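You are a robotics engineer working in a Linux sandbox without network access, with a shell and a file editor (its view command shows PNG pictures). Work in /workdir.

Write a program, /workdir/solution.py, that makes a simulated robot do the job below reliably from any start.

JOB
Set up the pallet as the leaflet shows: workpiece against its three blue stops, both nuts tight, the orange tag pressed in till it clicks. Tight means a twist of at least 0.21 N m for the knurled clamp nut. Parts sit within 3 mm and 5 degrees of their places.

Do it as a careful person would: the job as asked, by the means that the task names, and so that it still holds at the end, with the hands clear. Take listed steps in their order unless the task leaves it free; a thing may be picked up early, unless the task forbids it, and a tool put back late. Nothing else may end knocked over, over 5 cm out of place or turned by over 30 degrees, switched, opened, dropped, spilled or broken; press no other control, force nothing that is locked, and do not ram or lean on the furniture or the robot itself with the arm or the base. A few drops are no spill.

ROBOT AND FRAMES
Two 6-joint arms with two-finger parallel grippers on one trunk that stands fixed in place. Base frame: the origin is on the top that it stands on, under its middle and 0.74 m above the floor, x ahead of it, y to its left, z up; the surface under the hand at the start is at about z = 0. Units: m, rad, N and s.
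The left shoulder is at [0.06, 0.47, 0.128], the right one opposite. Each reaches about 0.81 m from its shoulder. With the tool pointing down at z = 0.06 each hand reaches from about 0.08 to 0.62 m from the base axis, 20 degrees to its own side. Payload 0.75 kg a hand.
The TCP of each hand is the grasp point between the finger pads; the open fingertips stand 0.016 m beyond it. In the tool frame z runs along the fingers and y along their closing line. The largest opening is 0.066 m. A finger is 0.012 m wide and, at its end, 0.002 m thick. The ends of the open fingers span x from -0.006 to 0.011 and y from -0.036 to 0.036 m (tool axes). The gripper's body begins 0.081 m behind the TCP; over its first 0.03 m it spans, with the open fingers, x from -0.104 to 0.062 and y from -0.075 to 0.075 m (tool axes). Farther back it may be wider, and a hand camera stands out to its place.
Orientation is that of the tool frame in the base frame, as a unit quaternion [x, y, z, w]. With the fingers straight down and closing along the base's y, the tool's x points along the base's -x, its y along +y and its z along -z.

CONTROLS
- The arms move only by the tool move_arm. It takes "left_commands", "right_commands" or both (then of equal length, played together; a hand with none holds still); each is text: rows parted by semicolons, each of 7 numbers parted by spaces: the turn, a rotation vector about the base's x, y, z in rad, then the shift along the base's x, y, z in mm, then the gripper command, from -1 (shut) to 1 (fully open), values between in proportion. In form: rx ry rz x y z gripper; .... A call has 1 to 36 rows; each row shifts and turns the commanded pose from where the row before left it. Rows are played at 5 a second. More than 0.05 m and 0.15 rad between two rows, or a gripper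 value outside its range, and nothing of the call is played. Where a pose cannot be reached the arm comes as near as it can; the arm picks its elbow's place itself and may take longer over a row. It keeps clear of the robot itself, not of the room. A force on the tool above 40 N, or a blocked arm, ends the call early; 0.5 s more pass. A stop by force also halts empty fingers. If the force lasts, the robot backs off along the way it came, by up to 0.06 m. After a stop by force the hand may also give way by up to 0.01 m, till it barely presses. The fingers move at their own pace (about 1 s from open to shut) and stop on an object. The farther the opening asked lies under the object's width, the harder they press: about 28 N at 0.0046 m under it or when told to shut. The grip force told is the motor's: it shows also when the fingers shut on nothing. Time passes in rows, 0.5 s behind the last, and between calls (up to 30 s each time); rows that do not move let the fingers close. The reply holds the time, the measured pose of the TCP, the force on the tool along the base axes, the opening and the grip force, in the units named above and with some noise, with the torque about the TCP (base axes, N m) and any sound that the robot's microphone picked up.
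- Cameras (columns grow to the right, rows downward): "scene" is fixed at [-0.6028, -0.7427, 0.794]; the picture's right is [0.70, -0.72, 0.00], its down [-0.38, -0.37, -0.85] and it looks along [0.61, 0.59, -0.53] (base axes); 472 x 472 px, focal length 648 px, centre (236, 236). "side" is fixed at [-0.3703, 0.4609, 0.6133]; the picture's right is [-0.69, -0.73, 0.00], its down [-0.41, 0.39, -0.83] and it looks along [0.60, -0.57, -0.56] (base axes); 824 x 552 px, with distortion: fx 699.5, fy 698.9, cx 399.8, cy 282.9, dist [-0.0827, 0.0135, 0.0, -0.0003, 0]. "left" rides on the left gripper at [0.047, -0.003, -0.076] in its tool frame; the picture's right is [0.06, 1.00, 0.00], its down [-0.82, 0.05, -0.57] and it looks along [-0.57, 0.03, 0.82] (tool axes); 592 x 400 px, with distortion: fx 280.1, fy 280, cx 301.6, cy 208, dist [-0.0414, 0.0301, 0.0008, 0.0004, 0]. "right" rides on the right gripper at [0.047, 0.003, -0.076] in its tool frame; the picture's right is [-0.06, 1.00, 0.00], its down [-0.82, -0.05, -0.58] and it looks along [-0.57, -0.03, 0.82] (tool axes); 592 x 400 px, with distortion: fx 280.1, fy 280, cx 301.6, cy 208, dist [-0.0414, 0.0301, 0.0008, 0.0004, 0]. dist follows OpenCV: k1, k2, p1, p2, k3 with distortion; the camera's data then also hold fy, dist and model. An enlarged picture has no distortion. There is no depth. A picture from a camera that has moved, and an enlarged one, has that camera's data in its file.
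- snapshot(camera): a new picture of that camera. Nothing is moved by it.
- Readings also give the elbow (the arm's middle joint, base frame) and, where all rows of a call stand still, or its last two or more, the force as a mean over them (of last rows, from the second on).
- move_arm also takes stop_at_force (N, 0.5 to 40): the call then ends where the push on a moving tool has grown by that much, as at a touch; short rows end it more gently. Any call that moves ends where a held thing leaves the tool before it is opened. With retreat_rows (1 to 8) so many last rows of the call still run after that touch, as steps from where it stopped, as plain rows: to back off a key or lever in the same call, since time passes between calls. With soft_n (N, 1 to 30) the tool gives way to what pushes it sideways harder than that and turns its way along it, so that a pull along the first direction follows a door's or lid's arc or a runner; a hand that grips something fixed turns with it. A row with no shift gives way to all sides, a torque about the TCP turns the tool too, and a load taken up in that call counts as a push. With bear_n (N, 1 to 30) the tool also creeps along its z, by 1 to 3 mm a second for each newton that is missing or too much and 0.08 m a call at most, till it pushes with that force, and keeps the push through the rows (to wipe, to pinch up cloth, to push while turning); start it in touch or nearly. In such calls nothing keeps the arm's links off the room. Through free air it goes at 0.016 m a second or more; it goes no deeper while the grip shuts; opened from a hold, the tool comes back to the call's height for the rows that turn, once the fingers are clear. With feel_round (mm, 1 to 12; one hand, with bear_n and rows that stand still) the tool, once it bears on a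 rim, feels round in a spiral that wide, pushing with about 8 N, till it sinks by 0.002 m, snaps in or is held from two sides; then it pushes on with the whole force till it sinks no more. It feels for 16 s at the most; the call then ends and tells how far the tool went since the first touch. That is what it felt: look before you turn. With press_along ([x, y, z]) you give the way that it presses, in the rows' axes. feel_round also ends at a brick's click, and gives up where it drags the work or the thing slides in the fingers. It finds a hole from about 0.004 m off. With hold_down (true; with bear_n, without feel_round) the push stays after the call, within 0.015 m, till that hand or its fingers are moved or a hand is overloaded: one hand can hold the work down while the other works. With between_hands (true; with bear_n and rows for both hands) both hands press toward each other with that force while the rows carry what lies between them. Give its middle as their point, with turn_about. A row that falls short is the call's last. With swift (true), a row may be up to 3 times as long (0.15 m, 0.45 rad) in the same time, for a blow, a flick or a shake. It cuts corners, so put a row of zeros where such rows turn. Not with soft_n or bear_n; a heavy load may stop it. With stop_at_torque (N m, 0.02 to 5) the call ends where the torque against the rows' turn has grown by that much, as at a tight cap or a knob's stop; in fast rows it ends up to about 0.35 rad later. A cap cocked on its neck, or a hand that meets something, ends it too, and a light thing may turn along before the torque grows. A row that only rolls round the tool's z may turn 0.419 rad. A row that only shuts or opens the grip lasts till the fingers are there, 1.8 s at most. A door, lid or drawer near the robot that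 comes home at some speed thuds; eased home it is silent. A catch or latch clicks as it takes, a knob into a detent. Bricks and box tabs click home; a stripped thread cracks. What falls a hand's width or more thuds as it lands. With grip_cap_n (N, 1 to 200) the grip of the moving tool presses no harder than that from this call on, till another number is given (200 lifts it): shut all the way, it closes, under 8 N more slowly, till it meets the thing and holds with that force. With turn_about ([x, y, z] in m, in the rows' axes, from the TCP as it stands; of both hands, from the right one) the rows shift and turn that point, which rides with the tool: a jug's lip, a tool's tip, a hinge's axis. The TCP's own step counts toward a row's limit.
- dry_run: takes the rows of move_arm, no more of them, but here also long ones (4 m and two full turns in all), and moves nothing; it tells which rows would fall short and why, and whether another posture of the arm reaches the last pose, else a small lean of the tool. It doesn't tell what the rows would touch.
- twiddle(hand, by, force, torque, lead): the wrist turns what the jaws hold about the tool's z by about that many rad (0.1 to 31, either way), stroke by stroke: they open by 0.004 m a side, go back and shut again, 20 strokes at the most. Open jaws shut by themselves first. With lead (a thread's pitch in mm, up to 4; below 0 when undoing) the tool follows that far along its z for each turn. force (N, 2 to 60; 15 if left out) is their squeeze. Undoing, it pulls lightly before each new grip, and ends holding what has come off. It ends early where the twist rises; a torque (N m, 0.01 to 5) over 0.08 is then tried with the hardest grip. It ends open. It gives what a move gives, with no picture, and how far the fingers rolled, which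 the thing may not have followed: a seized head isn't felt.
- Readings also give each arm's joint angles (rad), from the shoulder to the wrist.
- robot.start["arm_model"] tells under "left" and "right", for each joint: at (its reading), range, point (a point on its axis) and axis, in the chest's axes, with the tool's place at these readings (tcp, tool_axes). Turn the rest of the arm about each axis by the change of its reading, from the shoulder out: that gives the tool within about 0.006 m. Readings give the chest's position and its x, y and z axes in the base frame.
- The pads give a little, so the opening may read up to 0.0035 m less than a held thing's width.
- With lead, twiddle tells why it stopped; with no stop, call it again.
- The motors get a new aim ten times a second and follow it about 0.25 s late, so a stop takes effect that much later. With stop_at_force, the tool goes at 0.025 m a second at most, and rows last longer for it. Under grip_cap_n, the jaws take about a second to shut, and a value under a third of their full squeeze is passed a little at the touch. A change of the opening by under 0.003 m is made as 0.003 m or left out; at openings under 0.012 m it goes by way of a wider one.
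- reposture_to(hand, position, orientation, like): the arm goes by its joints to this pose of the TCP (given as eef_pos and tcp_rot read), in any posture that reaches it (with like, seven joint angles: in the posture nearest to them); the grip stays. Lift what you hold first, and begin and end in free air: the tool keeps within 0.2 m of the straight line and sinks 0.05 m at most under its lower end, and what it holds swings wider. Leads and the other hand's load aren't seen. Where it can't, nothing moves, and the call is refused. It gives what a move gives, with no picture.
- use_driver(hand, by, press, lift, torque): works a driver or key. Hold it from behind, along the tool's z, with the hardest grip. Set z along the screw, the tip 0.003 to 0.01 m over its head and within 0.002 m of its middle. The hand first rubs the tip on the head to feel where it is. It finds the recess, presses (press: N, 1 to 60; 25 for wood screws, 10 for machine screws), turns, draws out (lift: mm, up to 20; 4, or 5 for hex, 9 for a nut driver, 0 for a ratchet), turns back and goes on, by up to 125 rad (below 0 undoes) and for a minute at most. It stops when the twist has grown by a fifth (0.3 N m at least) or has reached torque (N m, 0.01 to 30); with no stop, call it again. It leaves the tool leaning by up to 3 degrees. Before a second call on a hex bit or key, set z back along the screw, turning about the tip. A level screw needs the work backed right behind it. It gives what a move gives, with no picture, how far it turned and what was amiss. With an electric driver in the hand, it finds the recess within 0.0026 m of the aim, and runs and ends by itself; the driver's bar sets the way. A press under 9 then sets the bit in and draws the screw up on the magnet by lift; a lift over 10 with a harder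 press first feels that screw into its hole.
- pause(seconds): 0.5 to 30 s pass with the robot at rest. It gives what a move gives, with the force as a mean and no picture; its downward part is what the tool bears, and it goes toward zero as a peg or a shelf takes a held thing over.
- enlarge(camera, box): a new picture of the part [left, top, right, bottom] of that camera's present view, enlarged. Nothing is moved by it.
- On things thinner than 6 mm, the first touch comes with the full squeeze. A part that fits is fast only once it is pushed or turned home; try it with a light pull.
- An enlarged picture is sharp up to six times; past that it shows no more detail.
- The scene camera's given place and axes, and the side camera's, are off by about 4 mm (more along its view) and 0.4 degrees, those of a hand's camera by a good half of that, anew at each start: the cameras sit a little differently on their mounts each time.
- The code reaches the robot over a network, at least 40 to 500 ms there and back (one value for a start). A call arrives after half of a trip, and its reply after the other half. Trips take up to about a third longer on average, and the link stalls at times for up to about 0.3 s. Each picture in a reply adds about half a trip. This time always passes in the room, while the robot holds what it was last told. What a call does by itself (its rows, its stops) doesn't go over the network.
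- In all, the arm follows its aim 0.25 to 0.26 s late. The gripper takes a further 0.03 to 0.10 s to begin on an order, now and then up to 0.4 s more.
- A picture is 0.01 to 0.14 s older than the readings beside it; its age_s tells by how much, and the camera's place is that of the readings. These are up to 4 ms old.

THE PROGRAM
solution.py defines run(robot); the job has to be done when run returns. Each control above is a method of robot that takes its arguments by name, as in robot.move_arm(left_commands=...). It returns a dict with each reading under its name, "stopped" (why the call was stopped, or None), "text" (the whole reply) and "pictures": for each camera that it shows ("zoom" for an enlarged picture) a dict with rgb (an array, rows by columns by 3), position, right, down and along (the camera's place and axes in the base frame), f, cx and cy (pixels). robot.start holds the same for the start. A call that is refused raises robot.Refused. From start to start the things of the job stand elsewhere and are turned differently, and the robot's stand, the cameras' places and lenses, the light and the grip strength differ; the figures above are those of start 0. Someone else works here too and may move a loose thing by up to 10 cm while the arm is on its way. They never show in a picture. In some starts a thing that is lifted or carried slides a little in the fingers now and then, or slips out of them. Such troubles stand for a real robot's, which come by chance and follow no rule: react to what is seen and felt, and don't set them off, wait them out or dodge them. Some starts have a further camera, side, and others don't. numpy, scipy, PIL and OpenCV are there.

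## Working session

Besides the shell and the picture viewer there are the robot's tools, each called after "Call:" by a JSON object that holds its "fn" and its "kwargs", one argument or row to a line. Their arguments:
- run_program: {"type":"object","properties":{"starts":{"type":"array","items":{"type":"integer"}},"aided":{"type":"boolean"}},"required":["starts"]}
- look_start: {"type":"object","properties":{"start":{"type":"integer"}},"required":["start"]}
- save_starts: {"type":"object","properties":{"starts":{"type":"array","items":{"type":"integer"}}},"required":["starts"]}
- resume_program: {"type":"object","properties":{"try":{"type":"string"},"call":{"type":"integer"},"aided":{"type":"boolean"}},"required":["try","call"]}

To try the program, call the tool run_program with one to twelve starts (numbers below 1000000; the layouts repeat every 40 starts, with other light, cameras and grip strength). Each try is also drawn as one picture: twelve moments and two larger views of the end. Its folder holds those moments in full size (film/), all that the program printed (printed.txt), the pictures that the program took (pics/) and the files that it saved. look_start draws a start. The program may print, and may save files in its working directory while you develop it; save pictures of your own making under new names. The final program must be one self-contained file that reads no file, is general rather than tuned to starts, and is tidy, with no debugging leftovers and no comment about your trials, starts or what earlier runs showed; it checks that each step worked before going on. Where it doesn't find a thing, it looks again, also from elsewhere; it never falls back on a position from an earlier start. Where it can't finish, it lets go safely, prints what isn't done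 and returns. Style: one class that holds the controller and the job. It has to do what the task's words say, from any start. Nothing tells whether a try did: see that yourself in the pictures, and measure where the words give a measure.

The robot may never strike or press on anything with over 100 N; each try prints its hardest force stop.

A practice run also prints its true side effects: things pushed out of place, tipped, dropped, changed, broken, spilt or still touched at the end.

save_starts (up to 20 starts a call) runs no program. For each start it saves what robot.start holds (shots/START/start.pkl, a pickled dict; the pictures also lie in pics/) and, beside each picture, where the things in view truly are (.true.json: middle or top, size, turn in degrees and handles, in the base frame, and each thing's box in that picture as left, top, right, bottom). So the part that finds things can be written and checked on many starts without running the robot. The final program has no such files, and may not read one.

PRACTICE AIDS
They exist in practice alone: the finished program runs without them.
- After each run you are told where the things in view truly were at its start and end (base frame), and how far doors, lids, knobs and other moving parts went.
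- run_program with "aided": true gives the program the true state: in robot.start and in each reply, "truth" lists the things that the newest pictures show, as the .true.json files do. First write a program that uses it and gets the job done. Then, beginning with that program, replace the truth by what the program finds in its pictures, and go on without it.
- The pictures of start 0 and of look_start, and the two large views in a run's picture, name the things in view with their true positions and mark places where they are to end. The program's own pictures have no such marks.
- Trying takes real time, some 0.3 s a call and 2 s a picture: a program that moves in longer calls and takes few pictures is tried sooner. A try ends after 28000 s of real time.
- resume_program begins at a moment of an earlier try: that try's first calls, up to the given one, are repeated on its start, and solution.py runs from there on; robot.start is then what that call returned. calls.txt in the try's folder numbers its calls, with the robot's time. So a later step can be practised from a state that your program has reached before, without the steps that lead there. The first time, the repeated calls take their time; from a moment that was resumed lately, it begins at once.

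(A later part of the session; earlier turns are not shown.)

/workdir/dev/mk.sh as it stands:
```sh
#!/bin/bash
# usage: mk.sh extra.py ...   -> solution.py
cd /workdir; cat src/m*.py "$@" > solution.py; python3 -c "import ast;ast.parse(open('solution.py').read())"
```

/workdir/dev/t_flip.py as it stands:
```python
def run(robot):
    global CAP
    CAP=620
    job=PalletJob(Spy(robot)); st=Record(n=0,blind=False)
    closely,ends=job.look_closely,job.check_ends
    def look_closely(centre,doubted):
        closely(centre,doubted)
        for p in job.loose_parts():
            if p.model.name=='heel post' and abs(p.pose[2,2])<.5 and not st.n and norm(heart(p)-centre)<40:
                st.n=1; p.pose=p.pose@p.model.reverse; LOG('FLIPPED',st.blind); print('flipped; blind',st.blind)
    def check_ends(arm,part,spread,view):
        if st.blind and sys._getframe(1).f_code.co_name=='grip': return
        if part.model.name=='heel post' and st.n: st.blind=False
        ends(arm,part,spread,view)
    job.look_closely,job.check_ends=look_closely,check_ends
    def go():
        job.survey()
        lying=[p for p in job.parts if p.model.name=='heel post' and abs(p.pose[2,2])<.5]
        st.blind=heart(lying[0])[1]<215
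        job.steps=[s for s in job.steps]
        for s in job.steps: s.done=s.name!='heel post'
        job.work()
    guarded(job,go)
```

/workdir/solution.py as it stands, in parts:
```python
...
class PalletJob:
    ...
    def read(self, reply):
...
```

Call:
{"fn": "run_program", "kwargs": {
  "starts": [28,12,5,32]
}}

```text
start 28: the program ran to its end; ended at 107 s after 52 calls; force stops 0; side effects: none; picture: runs/053_start28/film.png
truly, at the start (base frame, m): grid pallet middle [0.145, -0.04, 0.047], turned -90.0 degrees; rest pad middle [0.106, 0.224, 0.022], turned -93.0 degrees; rest pad middle [0.103, 0.178, 0.022], turned -93.0 degrees; rest pad middle [0.1, 0.132, 0.022], turned -93.0 degrees; stop pin middle [0.197, 0.219, 0.031], turned -93.0 degrees; stop pin middle [0.238, 0.077, 0.008], turned 16.0 degrees; stop pin middle [0.192, 0.127, 0.031], turned -93.0 degrees; heel post middle [0.309, 0.203, 0.009], turned -94.0 degrees; heel post middle [0.241, 0.17, 0.038], turned -93.0 degrees; datum ball middle [0.152, 0.221, 0.031], turned -93.0 degrees; datum ball middle [0.149, 0.176, 0.031], turned -93.0 degrees; aluminium workpiece middle [0.209, -0.274, 0.025], turned -93.0 degrees; strap clamp middle [0.111, -0.25, 0.019], turned -93.0 degrees; thick washer middle [0.044, -0.214, 0.023], turned -93.0 degrees; strap clamp middle [0.109, -0.29, 0.019], turned -93.0 degrees; thick washer middle [0.038, -0.318, 0.023], turned -93.0 degrees
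truly, at the end (base frame, m): grid pallet middle [0.145, -0.04, 0.047], turned -90.0 degrees; rest pad middle [0.106, 0.224, 0.022], turned -93.0 degrees; rest pad middle [0.103, 0.178, 0.022], turned -93.0 degrees; rest pad middle [0.1, 0.132, 0.022], turned -93.0 degrees; stop pin middle [0.197, 0.219, 0.031], turned -93.0 degrees; stop pin middle [0.238, 0.077, 0.008], turned 16.0 degrees; stop pin middle [0.192, 0.127, 0.031], turned -93.0 degrees; heel post middle [0.309, 0.203, 0.009], turned -94.0 degrees; heel post middle [0.241, 0.17, 0.038], turned -93.0 degrees; datum ball middle [0.152, 0.221, 0.031], turned -93.0 degrees; datum ball middle [0.149, 0.176, 0.031], turned -93.0 degrees; aluminium workpiece middle [0.209, -0.274, 0.025], turned -93.0 degrees; strap clamp middle [0.111, -0.25, 0.019], turned -93.0 degrees; thick washer middle [0.044, -0.214, 0.023], turned -93.0 degrees; strap clamp middle [0.109, -0.29, 0.019], turned -93.0 degrees; thick washer middle [0.038, -0.318, 0.023], turned -93.0 degrees
flet.pose[1,0],self.leaflet.pose[0,0])/DEG,[len(a.sightings) for a in self.arms],len(self.parts)); MARK(self,'survey')
                                                                                                                                                                                                 ~~~~^^^^^^^^^^^^^^^
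  File "solution.py", line 2187, in MARK
    with open('cp%d.pkl'%n,'wb') as f: Pk(f).dump({k:v for k,v in vars(job).items() if k not in('robot','views','reply','body')})
                                       ~~~~~~~~~~^^^^^^^^^^^^^^^^^^^^^^^^^^^^^^^^^^^^^^^^^^^^^^^^^^^^^^^^^^^^^^^^^^^^^^^^^^^^^^^^
AttributeError: Can't get local object 'run.<locals>.look_closely'

start 12: the program ran to its end; ended at 93 s after 52 calls; force stops 0; side effects: none; picture: runs/053_start12/film.png
truly, at the start (base frame, m): grid pallet middle [0.145, -0.04, 0.047], turned -90.0 degrees; rest pad middle [0.106, 0.221, 0.022], turned -90.0 degrees; rest pad middle [0.106, 0.175, 0.022], turned -90.0 degrees; rest pad middle [0.03, 0.176, 0.013], turned -5.0 degrees; stop pin middle [0.278, 0.246, 0.022], turned -127.0 degrees; stop pin middle [0.198, 0.175, 0.031], turned -90.0 degrees; stop pin middle [0.245, 0.073, 0.008], turned 179.0 degrees; heel post middle [0.306, 0.208, 0.009], turned -88.0 degrees; heel post middle [0.244, 0.175, 0.038], turned -90.0 degrees; datum ball middle [0.152, 0.221, 0.031], turned -90.0 degrees; datum ball middle [0.152, 0.175, 0.031], turned -90.0 degrees; aluminium workpiece middle [0.258, -0.295, 0.025], turned -103.0 degrees; strap clamp middle [0.166, -0.252, 0.019], turned -103.0 degrees; thick washer middle [0.106, -0.205, 0.023], turned -103.0 degrees; strap clamp middle [0.157, -0.291, 0.019], turned -103.0 degrees; thick washer middle [0.082, -0.306, 0.023], turned -103.0 degrees
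truly, at the end (base frame, m): grid pallet middle [0.145, -0.04, 0.047], turned -90.0 degrees; rest pad middle [0.106, 0.221, 0.022], turned -90.0 degrees; rest pad middle [0.106, 0.175, 0.022], turned -90.0 degrees; rest pad middle [0.03, 0.176, 0.013], turned -5.0 degrees; stop pin middle [0.278, 0.246, 0.022], turned -127.0 degrees; stop pin middle [0.198, 0.175, 0.031], turned -90.0 degrees; stop pin middle [0.245, 0.073, 0.008], turned 179.0 degrees; heel post middle [0.306, 0.208, 0.009], turned -88.0 degrees; heel post middle [0.244, 0.175, 0.038], turned -90.0 degrees; datum ball middle [0.152, 0.221, 0.031], turned -90.0 degrees; datum ball middle [0.152, 0.175, 0.031], turned -90.0 degrees; aluminium workpiece middle [0.258, -0.295, 0.025], turned -103.0 degrees; strap clamp middle [0.166, -0.252, 0.019], turned -103.0 degrees; thick washer middle [0.106, -0.205, 0.023], turned -103.0 degrees; strap clamp middle [0.157, -0.291, 0.019], turned -103.0 degrees; thick washer middle [0.082, -0.306, 0.023], turned -103.0 degrees
flet.pose[1,0],self.leaflet.pose[0,0])/DEG,[len(a.sightings) for a in self.arms],len(self.parts)); MARK(self,'survey')
                                                                                                                                                                                                 ~~~~^^^^^^^^^^^^^^^
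  File "solution.py", line 2187, in MARK
    with open('cp%d.pkl'%n,'wb') as f: Pk(f).dump({k:v for k,v in vars(job).items() if k not in('robot','views','reply','body')})
                                       ~~~~~~~~~~^^^^^^^^^^^^^^^^^^^^^^^^^^^^^^^^^^^^^^^^^^^^^^^^^^^^^^^^^^^^^^^^^^^^^^^^^^^^^^^^
AttributeError: Can't get local object 'run.<locals>.look_closely'

start 5: the program ran to its end; ended at 93 s after 52 calls; force stops 0; side effects: none; picture: runs/053_start5/film.png
truly, at the start (base frame, m): grid pallet middle [0.145, -0.04, 0.047], turned -90.0 degrees; rest pad middle [0.089, 0.255, 0.013], turned 17.0 degrees; rest pad middle [0.052, 0.145, 0.01], turned 86.0 degrees; rest pad middle [0.106, 0.129, 0.022], turned -90.0 degrees; stop pin middle [0.278, 0.185, 0.022], turned 138.0 degrees; stop pin middle [0.198, 0.175, 0.031], turned -90.0 degrees; stop pin middle [0.072, 0.106, 0.022], turned -99.0 degrees; heel post middle [0.308, 0.227, 0.009], turned 84.0 degrees; heel post middle [0.244, 0.175, 0.038], turned -90.0 degrees; datum ball middle [0.113, 0.097, 0.022], turned -2.0 degrees; datum ball middle [0.211, 0.091, 0.008], turned -121.0 degrees; aluminium workpiece middle [0.19, -0.265, 0.025], turned -92.0 degrees; strap clamp middle [0.091, -0.242, 0.019], turned -92.0 degrees; thick washer middle [0.023, -0.208, 0.023], turned -92.0 degrees; strap clamp middle [0.09, -0.282, 0.019], turned -92.0 degrees; thick washer middle [0.02, -0.312, 0.023], turned -92.0 degrees
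truly, at the end (base frame, m): grid pallet middle [0.145, -0.04, 0.047], turned -90.0 degrees; rest pad middle [0.089, 0.255, 0.013], turned 17.0 degrees; rest pad middle [0.052, 0.145, 0.01], turned 86.0 degrees; rest pad middle [0.106, 0.129, 0.022], turned -90.0 degrees; stop pin middle [0.278, 0.185, 0.022], turned 138.0 degrees; stop pin middle [0.198, 0.175, 0.031], turned -90.0 degrees; stop pin middle [0.072, 0.106, 0.022], turned -99.0 degrees; heel post middle [0.308, 0.227, 0.009], turned 84.0 degrees; heel post middle [0.244, 0.175, 0.038], turned -90.0 degrees; datum ball middle [0.113, 0.097, 0.022], turned -2.0 degrees; datum ball middle [0.211, 0.091, 0.008], turned -121.0 degrees; aluminium workpiece middle [0.19, -0.265, 0.025], turned -92.0 degrees; strap clamp middle [0.091, -0.242, 0.019], turned -92.0 degrees; thick washer middle [0.023, -0.208, 0.023], turned -92.0 degrees; strap clamp middle [0.09, -0.282, 0.019], turned -92.0 degrees; thick washer middle [0.02, -0.312, 0.023], turned -92.0 degrees
flet.pose[1,0],self.leaflet.pose[0,0])/DEG,[len(a.sightings) for a in self.arms],len(self.parts)); MARK(self,'survey')
                                                                                                                                                                                                 ~~~~^^^^^^^^^^^^^^^
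  File "solution.py", line 2187, in MARK
    with open('cp%d.pkl'%n,'wb') as f: Pk(f).dump({k:v for k,v in vars(job).items() if k not in('robot','views','reply','body')})
                                       ~~~~~~~~~~^^^^^^^^^^^^^^^^^^^^^^^^^^^^^^^^^^^^^^^^^^^^^^^^^^^^^^^^^^^^^^^^^^^^^^^^^^^^^^^^
AttributeError: Can't get local object 'run.<locals>.look_closely'

start 32: the program ran to its end; ended at 106 s after 52 calls; force stops 0; side effects: none; picture: runs/053_start32/film.png
truly, at the start (base frame, m): grid pallet middle [0.145, -0.04, 0.047], turned -90.0 degrees; rest pad middle [0.106, 0.221, 0.022], turned -90.0 degrees; rest pad middle [0.106, 0.175, 0.022], turned -90.0 degrees; rest pad middle [0.106, 0.129, 0.022], turned -90.0 degrees; stop pin middle [0.198, 0.251, 0.022], turned -90.0 degrees; stop pin middle [0.198, 0.175, 0.031], turned -90.0 degrees; stop pin middle [0.192, 0.089, 0.018], turned -46.0 degrees; heel post middle [0.28, 0.193, 0.03], turned 120.0 degrees; heel post middle [0.242, 0.066, 0.009], turned 176.0 degrees; datum ball middle [0.152, 0.221, 0.031], turned -90.0 degrees; datum ball middle [0.152, 0.175, 0.031], turned -90.0 degrees; aluminium workpiece middle [0.235, -0.288, 0.025], turned -97.0 degrees; strap clamp middle [0.139, -0.256, 0.019], turned -97.0 degrees; thick washer middle [0.074, -0.216, 0.023], turned -97.0 degrees; strap clamp middle [0.134, -0.296, 0.019], turned -97.0 degrees; thick washer middle [0.062, -0.32, 0.023], turned -97.0 degrees
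truly, at the end (base frame, m): grid pallet middle [0.145, -0.04, 0.047], turned -90.0 degrees; rest pad middle [0.106, 0.221, 0.022], turned -90.0 degrees; rest pad middle [0.106, 0.175, 0.022], turned -90.0 degrees; rest pad middle [0.106, 0.129, 0.022], turned -90.0 degrees; stop pin middle [0.198, 0.251, 0.022], turned -90.0 degrees; stop pin middle [0.198, 0.175, 0.031], turned -90.0 degrees; stop pin middle [0.192, 0.089, 0.018], turned -46.0 degrees; heel post middle [0.28, 0.193, 0.03], turned 120.0 degrees; heel post middle [0.242, 0.066, 0.009], turned 176.0 degrees; datum ball middle [0.152, 0.221, 0.031], turned -90.0 degrees; datum ball middle [0.152, 0.175, 0.031], turned -90.0 degrees; aluminium workpiece middle [0.235, -0.288, 0.025], turned -97.0 degrees; strap clamp middle [0.139, -0.256, 0.019], turned -97.0 degrees; thick washer middle [0.074, -0.216, 0.023], turned -97.0 degrees; strap clamp middle [0.134, -0.296, 0.019], turned -97.0 degrees; thick washer middle [0.062, -0.32, 0.023], turned -97.0 degrees
flet.pose[1,0],self.leaflet.pose[0,0])/DEG,[len(a.sightings) for a in self.arms],len(self.parts)); MARK(self,'survey')
                                                                                                                                                                                                 ~~~~^^^^^^^^^^^^^^^
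  File "solution.py", line 2187, in MARK
    with open('cp%d.pkl'%n,'wb') as f: Pk(f).dump({k:v for k,v in vars(job).items() if k not in('robot','views','reply','body')})
                                       ~~~~~~~~~~^^^^^^^^^^^^^^^^^^^^^^^^^^^^^^^^^^^^^^^^^^^^^^^^^^^^^^^^^^^^^^^^^^^^^^^^^^^^^^^^
AttributeError: Can't get local object 'run.<locals>.look_closely'
```

```bash
cd /workdir && sed -i '1i def MARK(job,tag=""): LOG("CP",tag)' dev/t_flip.py && sed -i 's/st.blind=heart(lying\[0\])\[1\]<215/st.blind=bool(lying) and heart(lying[0])[1]<218/' dev/t_flip.py && dev/mk.sh dev/spy.py dev/t_flip.py; python3 -c "import ast;ast.parse(open('solution.py').read())"
```

```text
(no output)
```

Call:
{"fn": "run_program", "kwargs": {
  "starts": [28,12,5,32]
}}

```text
start 28: the program ran to its end; ended at 328 s after 157 calls; force stops 0; side effects: none; picture: runs/054_start28/film.png
truly, at the start (base frame, m): grid pallet middle [0.145, -0.04, 0.047], turned -90.0 degrees; rest pad middle [0.106, 0.224, 0.022], turned -93.0 degrees; rest pad middle [0.103, 0.178, 0.022], turned -93.0 degrees; rest pad middle [0.1, 0.132, 0.022], turned -93.0 degrees; stop pin middle [0.197, 0.219, 0.031], turned -93.0 degrees; stop pin middle [0.238, 0.077, 0.008], turned 16.0 degrees; stop pin middle [0.192, 0.127, 0.031], turned -93.0 degrees; heel post middle [0.309, 0.203, 0.009], turned -94.0 degrees; heel post middle [0.241, 0.17, 0.038], turned -93.0 degrees; datum ball middle [0.152, 0.221, 0.031], turned -93.0 degrees; datum ball middle [0.149, 0.176, 0.031], turned -93.0 degrees; aluminium workpiece middle [0.209, -0.274, 0.025], turned -93.0 degrees; strap clamp middle [0.111, -0.25, 0.019], turned -93.0 degrees; thick washer middle [0.044, -0.214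, 0.023], turned -93.0 degrees; strap clamp middle [0.109, -0.29, 0.019], turned -93.0 degrees; thick washer middle [0.038, -0.318, 0.023], turned -93.0 degrees
truly, at the end (base frame, m): grid pallet middle [0.145, -0.04, 0.047], turned -90.0 degrees; rest pad middle [0.106, 0.224, 0.022], turned -93.0 degrees; rest pad middle [0.103, 0.178, 0.022], turned -93.0 degrees; rest pad middle [0.1, 0.132, 0.022], turned -93.0 degrees; stop pin middle [0.197, 0.219, 0.031], turned -93.0 degrees; stop pin middle [0.238, 0.077, 0.008], turned 16.0 degrees; stop pin middle [0.192, 0.127, 0.031], turned -93.0 degrees; heel post middle [0.086, -0.01, 0.045], turned 150.0 degrees; heel post middle [0.085, -0.07, 0.042], turned -150.0 degrees; datum ball middle [0.152, 0.221, 0.031], turned -93.0 degrees; datum ball middle [0.149, 0.176, 0.031], turned -93.0 degrees; aluminium workpiece middle [0.209, -0.274, 0.025], turned -93.0 degrees; strap clamp middle [0.111, -0.25, 0.019], turned -93.0 degrees; thick washer middle [0.044, -0.214, 0.023], turned -93.0 degrees; strap clamp middle [0.109, -0.29, 0.019], turned -93.0 degrees; thick washer middle [0.038, -0.318, 0.023], turned -93.0 degrees
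flipped; blind True
carry out: the heel post is not in its place
The pallet is set up.

start 12: the program ran to its end; ended at 310 s after 173 calls; force stops 0; side effects: none; picture: runs/054_start12/film.png
truly, at the start (base frame, m): grid pallet middle [0.145, -0.04, 0.047], turned -90.0 degrees; rest pad middle [0.106, 0.221, 0.022], turned -90.0 degrees; rest pad middle [0.106, 0.175, 0.022], turned -90.0 degrees; rest pad middle [0.03, 0.176, 0.013], turned -5.0 degrees; stop pin middle [0.278, 0.246, 0.022], turned -127.0 degrees; stop pin middle [0.198, 0.175, 0.031], turned -90.0 degrees; stop pin middle [0.245, 0.073, 0.008], turned 179.0 degrees; heel post middle [0.306, 0.208, 0.009], turned -88.0 degrees; heel post middle [0.244, 0.175, 0.038], turned -90.0 degrees; datum ball middle [0.152, 0.221, 0.031], turned -90.0 degrees; datum ball middle [0.152, 0.175, 0.031], turned -90.0 degrees; aluminium workpiece middle [0.258, -0.295, 0.025], turned -103.0 degrees; strap clamp middle [0.166, -0.252, 0.019], turned -103.0 degrees; thick washer middle [0.106, -0.205, 0.023], turned -103.0 degrees; strap clamp middle [0.157, -0.291, 0.019], turned -103.0 degrees; thick washer middle [0.082, -0.306, 0.023], turned -103.0 degrees
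truly, at the end (base frame, m): grid pallet middle [0.145, -0.04, 0.047], turned -90.0 degrees; rest pad middle [0.106, 0.221, 0.022], turned -90.0 degrees; rest pad middle [0.106, 0.175, 0.022], turned -90.0 degrees; rest pad middle [0.03, 0.176, 0.013], turned -5.0 degrees; stop pin middle [0.278, 0.246, 0.022], turned -127.0 degrees; stop pin middle [0.198, 0.175, 0.031], turned -90.0 degrees; stop pin middle [0.245, 0.073, 0.008], turned 179.0 degrees; heel post middle [0.085, -0.011, 0.045], turned 101.0 degrees; heel post middle [0.085, -0.07, 0.042], turned 157.0 degrees; datum ball middle [0.152, 0.221, 0.031], turned -90.0 degrees; datum ball middle [0.152, 0.175, 0.031], turned -90.0 degrees; aluminium workpiece middle [0.258, -0.295, 0.025], turned -103.0 degrees; strap clamp middle [0.166, -0.252, 0.019], turned -103.0 degrees; thick washer middle [0.106, -0.205, 0.023], turned -103.0 degrees; strap clamp middle [0.157, -0.291, 0.019], turned -103.0 degrees; thick washer middle [0.082, -0.306, 0.023], turned -103.0 degrees
flipped; blind True
carry out: the heel post is the other way round
carry out: right arm: stopped in row 6 (right hand): the held thing left the tool; the commanded pose is now the measured one
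recover: the heel post has slipped out
The pallet is set up.

start 5: the program ran to its end; ended at 279 s after 145 calls; force stops 0; side effects: none; picture: runs/054_start5/film.png
truly, at the start (base frame, m): grid pallet middle [0.145, -0.04, 0.047], turned -90.0 degrees; rest pad middle [0.089, 0.255, 0.013], turned 17.0 degrees; rest pad middle [0.052, 0.145, 0.01], turned 86.0 degrees; rest pad middle [0.106, 0.129, 0.022], turned -90.0 degrees; stop pin middle [0.278, 0.185, 0.022], turned 138.0 degrees; stop pin middle [0.198, 0.175, 0.031], turned -90.0 degrees; stop pin middle [0.072, 0.106, 0.022], turned -99.0 degrees; heel post middle [0.308, 0.227, 0.009], turned 84.0 degrees; heel post middle [0.244, 0.175, 0.038], turned -90.0 degrees; datum ball middle [0.113, 0.097, 0.022], turned -2.0 degrees; datum ball middle [0.211, 0.091, 0.008], turned -121.0 degrees; aluminium workpiece middle [0.19, -0.265, 0.025], turned -92.0 degrees; strap clamp middle [0.091, -0.242, 0.019], turned -92.0 degrees; thick washer middle [0.023, -0.208, 0.023], turned -92.0 degrees; strap clamp middle [0.09, -0.282, 0.019], turned -92.0 degrees; thick washer middle [0.02, -0.312, 0.023], turned -92.0 degrees
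truly, at the end (base frame, m): grid pallet middle [0.145, -0.04, 0.047], turned -90.0 degrees; rest pad middle [0.089, 0.255, 0.013], turned 17.0 degrees; rest pad middle [0.052, 0.145, 0.01], turned 86.0 degrees; rest pad middle [0.106, 0.129, 0.022], turned -90.0 degrees; stop pin middle [0.278, 0.185, 0.022], turned 138.0 degrees; stop pin middle [0.198, 0.175, 0.031], turned -90.0 degrees; stop pin middle [0.072, 0.106, 0.022], turned -99.0 degrees; heel post middle [0.085, -0.01, 0.042], turned 95.0 degrees; heel post middle [0.085, -0.07, 0.042], turned 116.0 degrees; datum ball middle [0.113, 0.097, 0.022], turned -2.0 degrees; datum ball middle [0.211, 0.091, 0.008], turned -121.0 degrees; aluminium workpiece middle [0.19, -0.265, 0.025], turned -92.0 degrees; strap clamp middle [0.091, -0.242, 0.019], turned -92.0 degrees; thick washer middle [0.023, -0.208, 0.023], turned -92.0 degrees; strap clamp middle [0.09, -0.282, 0.019], turned -92.0 degrees; thick washer middle [0.02, -0.312, 0.023], turned -92.0 degrees
flipped; blind False
carry out: the heel post is the other way round
The pallet is set up.

start 32: the program ran to its end; ended at 355 s after 168 calls; force stops 0; side effects: none; picture: runs/054_start32/film.png
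truly, at the start (base frame, m): grid pallet middle [0.145, -0.04, 0.047], turned -90.0 degrees; rest pad middle [0.106, 0.221, 0.022], turned -90.0 degrees; rest pad middle [0.106, 0.175, 0.022], turned -90.0 degrees; rest pad middle [0.106, 0.129, 0.022], turned -90.0 degrees; stop pin middle [0.198, 0.251, 0.022], turned -90.0 degrees; stop pin middle [0.198, 0.175, 0.031], turned -90.0 degrees; stop pin middle [0.192, 0.089, 0.018], turned -46.0 degrees; heel post middle [0.28, 0.193, 0.03], turned 120.0 degrees; heel post middle [0.242, 0.066, 0.009], turned 176.0 degrees; datum ball middle [0.152, 0.221, 0.031], turned -90.0 degrees; datum ball middle [0.152, 0.175, 0.031], turned -90.0 degrees; aluminium workpiece middle [0.235, -0.288, 0.025], turned -97.0 degrees; strap clamp middle [0.139, -0.256, 0.019], turned -97.0 degrees; thick washer middle [0.074, -0.216, 0.023], turned -97.0 degrees; strap clamp middle [0.134, -0.296, 0.019], turned -97.0 degrees; thick washer middle [0.062, -0.32, 0.023], turned -97.0 degrees
truly, at the end (base frame, m): grid pallet middle [0.145, -0.04, 0.047], turned -90.0 degrees; rest pad middle [0.106, 0.221, 0.022], turned -90.0 degrees; rest pad middle [0.106, 0.175, 0.022], turned -90.0 degrees; rest pad middle [0.106, 0.129, 0.022], turned -90.0 degrees; stop pin middle [0.198, 0.251, 0.022], turned -90.0 degrees; stop pin middle [0.198, 0.175, 0.031], turned -90.0 degrees; stop pin middle [0.192, 0.089, 0.018], turned -46.0 degrees; heel post middle [0.085, -0.07, 0.042], turned 148.0 degrees; heel post middle [0.085, -0.01, 0.042], turned -140.0 degrees; datum ball middle [0.152, 0.221, 0.031], turned -90.0 degrees; datum ball middle [0.152, 0.175, 0.031], turned -90.0 degrees; aluminium workpiece middle [0.235, -0.288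, 0.025], turned -97.0 degrees; strap clamp middle [0.139, -0.256, 0.019], turned -97.0 degrees; thick washer middle [0.074, -0.216, 0.023], turned -97.0 degrees; strap clamp middle [0.134, -0.296, 0.019], turned -97.0 degrees; thick washer middle [0.062, -0.32, 0.023], turned -97.0 degrees
flipped; blind True
The pallet is set up.
```

```bash
cd /workdir && for s in 28 12 32; do echo == $s; sed -n '/FLIPPED/,$p' runs/054_start$s/trace.txt | grep -v -E " (pallet|peck) " | cut -c1-170 | head -48; done
```

```text
== 28
90 t192 FLIPPED True
90 t192 choice left 12.8 [[-0. -1.  0.] [ 0. 11. 11.]] [[ -0.    -0.07  -1.  ] [317.77 202.45  19.95]]
94 t209 refit heel post 0.79 0.28 125 [ 0.   -0.01  0.08 -0.21  0.1   0.12]
96 t212 refit heel post 0.78 0.2 124 [ 0.   -0.02  0.13  0.12  0.12  0.  ]
98 t215 grip left heel post 18 16.9 27.056200087750142
100 t217 hold [10.83  0.11 10.31] [-1.    0.01  0.02] [0.61 0.61 0.54 0.56 0.  ]
100 t217 handover 6.1 [235.2  -81.   113.57] [[ 0.  0. -1.] [ 0.  2. 40.]]
102 t224 hold [10.62 -0.08 11.1 ] [-1.    0.01 -0.  ] [0.65 0.68 0.51 0.66 0.  ]
105 t230 refit heel post 0.66 0.26 86 [ 0.46  0.09 -0.05 -0.61 -0.08  0.43]
107 t232 refit heel post 0.63 0.22 92 [ 0.11 -0.03 -0.09 -0.01 -0.16 -0.03]
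110 t237 grip right heel post 18 16.9 34.0
114 t244 hold [ 1.9   0.02 39.83] [-0. -0. -1.] [0.61 0.59 0.69 0.   0.  ]
114 t244 placing right 1.7 [[ 0.87  0.49 -0.  ] [-0.    0.   -1.  ]]
118 t251 hold [ 1.76 -0.05 40.31] [-0.01  0.01 -1.  ] [0.58 0.   0.56 0.   0.   0.  ]
127 t263 refit heel post 0.38 0.77 58 [ 0.04 -0.02  0.   -0.05 -0.11 -0.3 ]
127 t263 down [1.13 0.53 0.74] 0.6514109513006943 [-0.6, 0.0, 6.0]
131 t267 refit heel post 0.34 0.56 98 [-0.12  1.29 -0.    0.18 -0.05  2.32]
131 t267 lost heel post [ 84.14 -10.33  42.84]
131 t267 trouble carry_out the heel post is not in its place 
131 t267 CP mishap
134 t279 CP recovered
146 t303 found heel post [ 84.78 -10.27  43.  ] [-0. -0.  1.] 0.83 0.52
156 t321 CP done heel post
== 12
90 t164 FLIPPED True
90 t164 choice left 12.0 [[-0. -1.  0.] [ 0. 11. 11.]] [[ -0.     0.02  -1.  ] [316.84 205.89  20.  ]]
94 t182 refit heel post 0.78 0.31 125 [ 0.   -0.01  0.19  0.26 -0.16  0.17]
96 t184 refit heel post 0.79 0.22 123 [ 0.   -0.02  0.01  0.07  0.08 -0.26]
102 t191 grip left heel post 18 16.6 28.469865355987658
104 t193 hold [10.83 -0.29 11.28] [-1.    0.01  0.01] [0.61 0.68 0.6  0.7  0.  ]
104 t193 handover 6.0 [217.07 -34.75 129.53] [[ 0.  0. -1.] [ 0.  2. 40.]]
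106 t199 hold [10.79 -0.43 11.59] [-1.    0.01  0.  ] [0.57 0.65 0.54 0.   0.  ]
109 t205 refit heel post 0.63 -0.12 87 [ 0.12  0.08  0.06  0.47 -0.74 -0.11]
111 t207 refit heel post 0.58 0.18 97 [-2.31 -0.9   0.15  0.61 -1.71  0.35]
114 t211 grip right heel post 18 16.6 34.0
118 t217 hold [ 2.95 -0.44 39.98] [-0.03  0.01 -1.  ] [0.69 0.   0.   0.46 0.  ]
118 t217 placing right 1.3 [[ 0.87  0.49 -0.03] [-0.02 -0.02 -1.  ]]
120 t222 hold [ 2.79 -0.47 40.37] [-0.03  0.01 -1.  ] [0.6 0.  0.  0.  0. ]
130 t232 refit heel post 0.36 0.69 59 [-0.26 -0.44  0.01  0.04 -0.21 -0.28]
130 t232 down [0.68 0.62 2.17] 0.7739343226721929 [-0.1, -1.1, 7.9]
134 t235 refit heel post 0.52 0.45 96 [ 0.31 -0.11 -0.   -0.    0.19  0.49]
134 t235 refit heel post 0.71 0.47 89 [ 0.04 -0.02 -0.    0.01  0.   -0.21]
134 t235 trouble carry_out the heel post is the other way round 
134 t235 CP mishap
137 t245 CP recovered
137 t245 choice right 12.8 [[-0.   -0.17  0.98] [ 0.    3.88 -1.49]] [[ -0.17   0.    -0.99] [ 87.3  -10.01  63.3 ]]
140 t260 refit heel post 0.91 0.36 85 [ 0.02  0.12 -0.   -0.42 -0.25  0.16]
140 t260 refit heel post 0.83 0.26 81 [ 0.01  0.05 -0.   -0.    0.    0.06]
142 t262 refit heel post 0.85 0.32 90 [-0.01  0.04 -0.    0.19 -0.23 -0.05]
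142 t262 refit heel post 0.75 0.15 86 [ 0.    0.04 -0.    0.01 -0.    0.1 ]
147 t268 grip right heel post 18 16.6 33.78616676129151
148 t270 !! stopped in row 6 (right hand): the held thing left the tool; the commanded pose is now the measured one
148 t270 trouble carry_out right arm: stopped in row 6 (right hand): the held thing left the tool; the commanded pose is now the measured one 
148 t270 CP mishap
150 t273 lost heel post [ 83.67 -12.26 123.72]
150 t273 trouble recover the heel post has slipped out 
150 t273 CP recovered
162 t290 found heel post [ 83.37 -10.69  43.  ] [-0. -0.  1.] 0.8 0.55
172 t306 CP done heel post
== 32
89 t190 FLIPPED True
89 t190 choice left inf [[ 0.22 -0.98 -0.  ] [-0.66 12.14 17.49]] [[ -0.14   0.01  -0.99] [242.28  59.95  21.12]]
93 t205 refit heel post 0.65 0.48 134 [-0.01  0.   -0.01  0.5   0.2  -0.07]
95 t208 refit heel post 0.52 0.62 133 [-0.    0.    0.03 -0.32  0.06 -0.03]
98 t213 grip left heel post 60.0 58.1 66
99 t215 putdown [338.27 219.7   19.02] 31.57554332115403
111 t247 lost heel post [337.75 218.52   9.36]
111 t247 found heel post [338.49 221.28   8.83] [0.34 0.94 0.  ] 0.7 0.46
111 t247 choice left 12.4 [[-0.26 -0.97  0.  ] [ 2.85 10.63 11.  ]] [[  0.06  -0.02  -1.  ] [335.07 214.01  19.8 ]]
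115 t263 refit heel post 0.72 0.56 125 [ 0.   -0.    0.13  0.3   0.1  -0.42]
117 t265 refit heel post 0.77 0.54 124 [ 0.02 -0.01  0.03  0.31  0.29  0.12]
120 t270 grip left heel post 18 16.7 26.821543816273554
122 t272 hold [11.49 -0.06 10.11] [-1.   -0.01 -0.  ] [0.7  0.64 0.56 0.62 0.  ]
122 t272 handover 5.8 [182.58  97.1  111.26] [[ 0.    0.   -1.  ] [ 0.52  1.93 40.  ]]
124 t281 hold [11.69 -0.05 10.02] [-1. -0. -0.] [0.83 0.7  0.78 0.64 0.58]
127 t287 refit heel post 0.89 0.81 89 [ 0.15 -0.27 -0.15 -0.3  -0.03 -0.47]
129 t289 refit heel post 0.87 0.03 97 [ 0.05 -0.12 -0.07 -0.05  0.01  0.15]
133 t296 grip right heel post 18 16.7 32.12097355100016
137 t304 hold [ 0.97 -0.16 39.89] [-0. -0. -1.] [0.83 0.85 0.   0.   0.  ]
137 t304 placing right 1.4 [[ 0.91  0.41 -0.  ] [-0.01  0.   -1.  ]]
139 t311 hold [ 1.1  -0.2  39.44] [-0. -0. -1.] [0.82 0.   0.   0.   0.  ]
153 t329 refit heel post 0.64 0.63 56 [ 0.73 -0.3   0.01  0.19  0.39  0.06]
153 t329 down [-0.09  0.27  0.6 ] 0.3731011417709014 [0.1, -0.1, 4.0]
157 t332 refit heel post 0.73 0.57 95 [ 0.24 -0.12 -0.    0.02  0.37  0.41]
157 t332 refit heel post 0.57 0.52 88 [ 0.08 -0.07 -0.   -0.   -0.01 -0.27]
157 t332 misfit heel post [ 0.12  0.24 -0.   -0.37  0.01  0.41]
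167 t351 CP done heel post
```

```bash
cd /workdir; wc -l src/*.py; grep -n "check_ends" -n src/*.py; cat dev/ed.py; cat dev/mk.sh; cat dev/t_flip.py
```

```text
   201 src/m1_geom.py
   178 src/m2_shapes.py
   137 src/m3_things.py
   304 src/m4_sight.py
   119 src/m5_room.py
   203 src/m6_find.py
   429 src/m8_job.py
   585 src/m9_steps.py
  2156 total
src/m8_job.py:303:    def check_ends(self, arm, part, spread, view):
src/m9_steps.py:199:                self.check_ends(arm, part, spread, view)
src/m9_steps.py:389:        self.check_ends(arm, part, spread, view)
def ed(f,*pairs):
    p='/workdir/src/'+f; s=open(p).read()
    for a,b in zip(pairs[::2],pairs[1::2]):
        assert s.count(a)==1,(f,s.count(a),a); s=s.replace(a,b)
    open(p,'w').write(s)
def cut(f,start,end,new):
    p='/workdir/src/'+f; s=open(p).read(); assert s.count(start)==1,(start,s.count(start)); a=s.index(start); b=s.index(end,a+1) if end else len(s)
    open(p,'w').write(s[:a]+new+s[b:])
#!/bin/bash
# usage: mk.sh extra.py ...   -> solution.py
cd /workdir; cat src/m*.py "$@" > solution.py; python3 -c "import ast;ast.parse(open('solution.py').read())"
def MARK(job,tag=""): LOG("CP",tag)
def run(robot):
    global CAP
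    CAP=620
    job=PalletJob(Spy(robot)); st=Record(n=0,blind=False)
    closely,ends=job.look_closely,job.check_ends
    def look_closely(centre,doubted):
        closely(centre,doubted)
        for p in job.loose_parts():
            if p.model.name=='heel post' and abs(p.pose[2,2])<.5 and not st.n and norm(heart(p)-centre)<40:
                st.n=1; p.pose=p.pose@p.model.reverse; LOG('FLIPPED',st.blind); print('flipped; blind',st.blind)
    def check_ends(arm,part,spread,view):
        if st.blind and sys._getframe(1).f_code.co_name=='grip': return
        if part.model.name=='heel post' and st.n: st.blind=False
        ends(arm,part,spread,view)
    job.look_closely,job.check_ends=look_closely,check_ends
    def go():
        job.survey()
        lying=[p for p in job.parts if p.model.name=='heel post' and abs(p.pose[2,2])<.5]
        st.blind=bool(lying) and heart(lying[0])[1]<218
        job.steps=[s for s in job.steps]
        for s in job.steps: s.done=s.name!='heel post'
        job.work()
    guarded(job,go)
```

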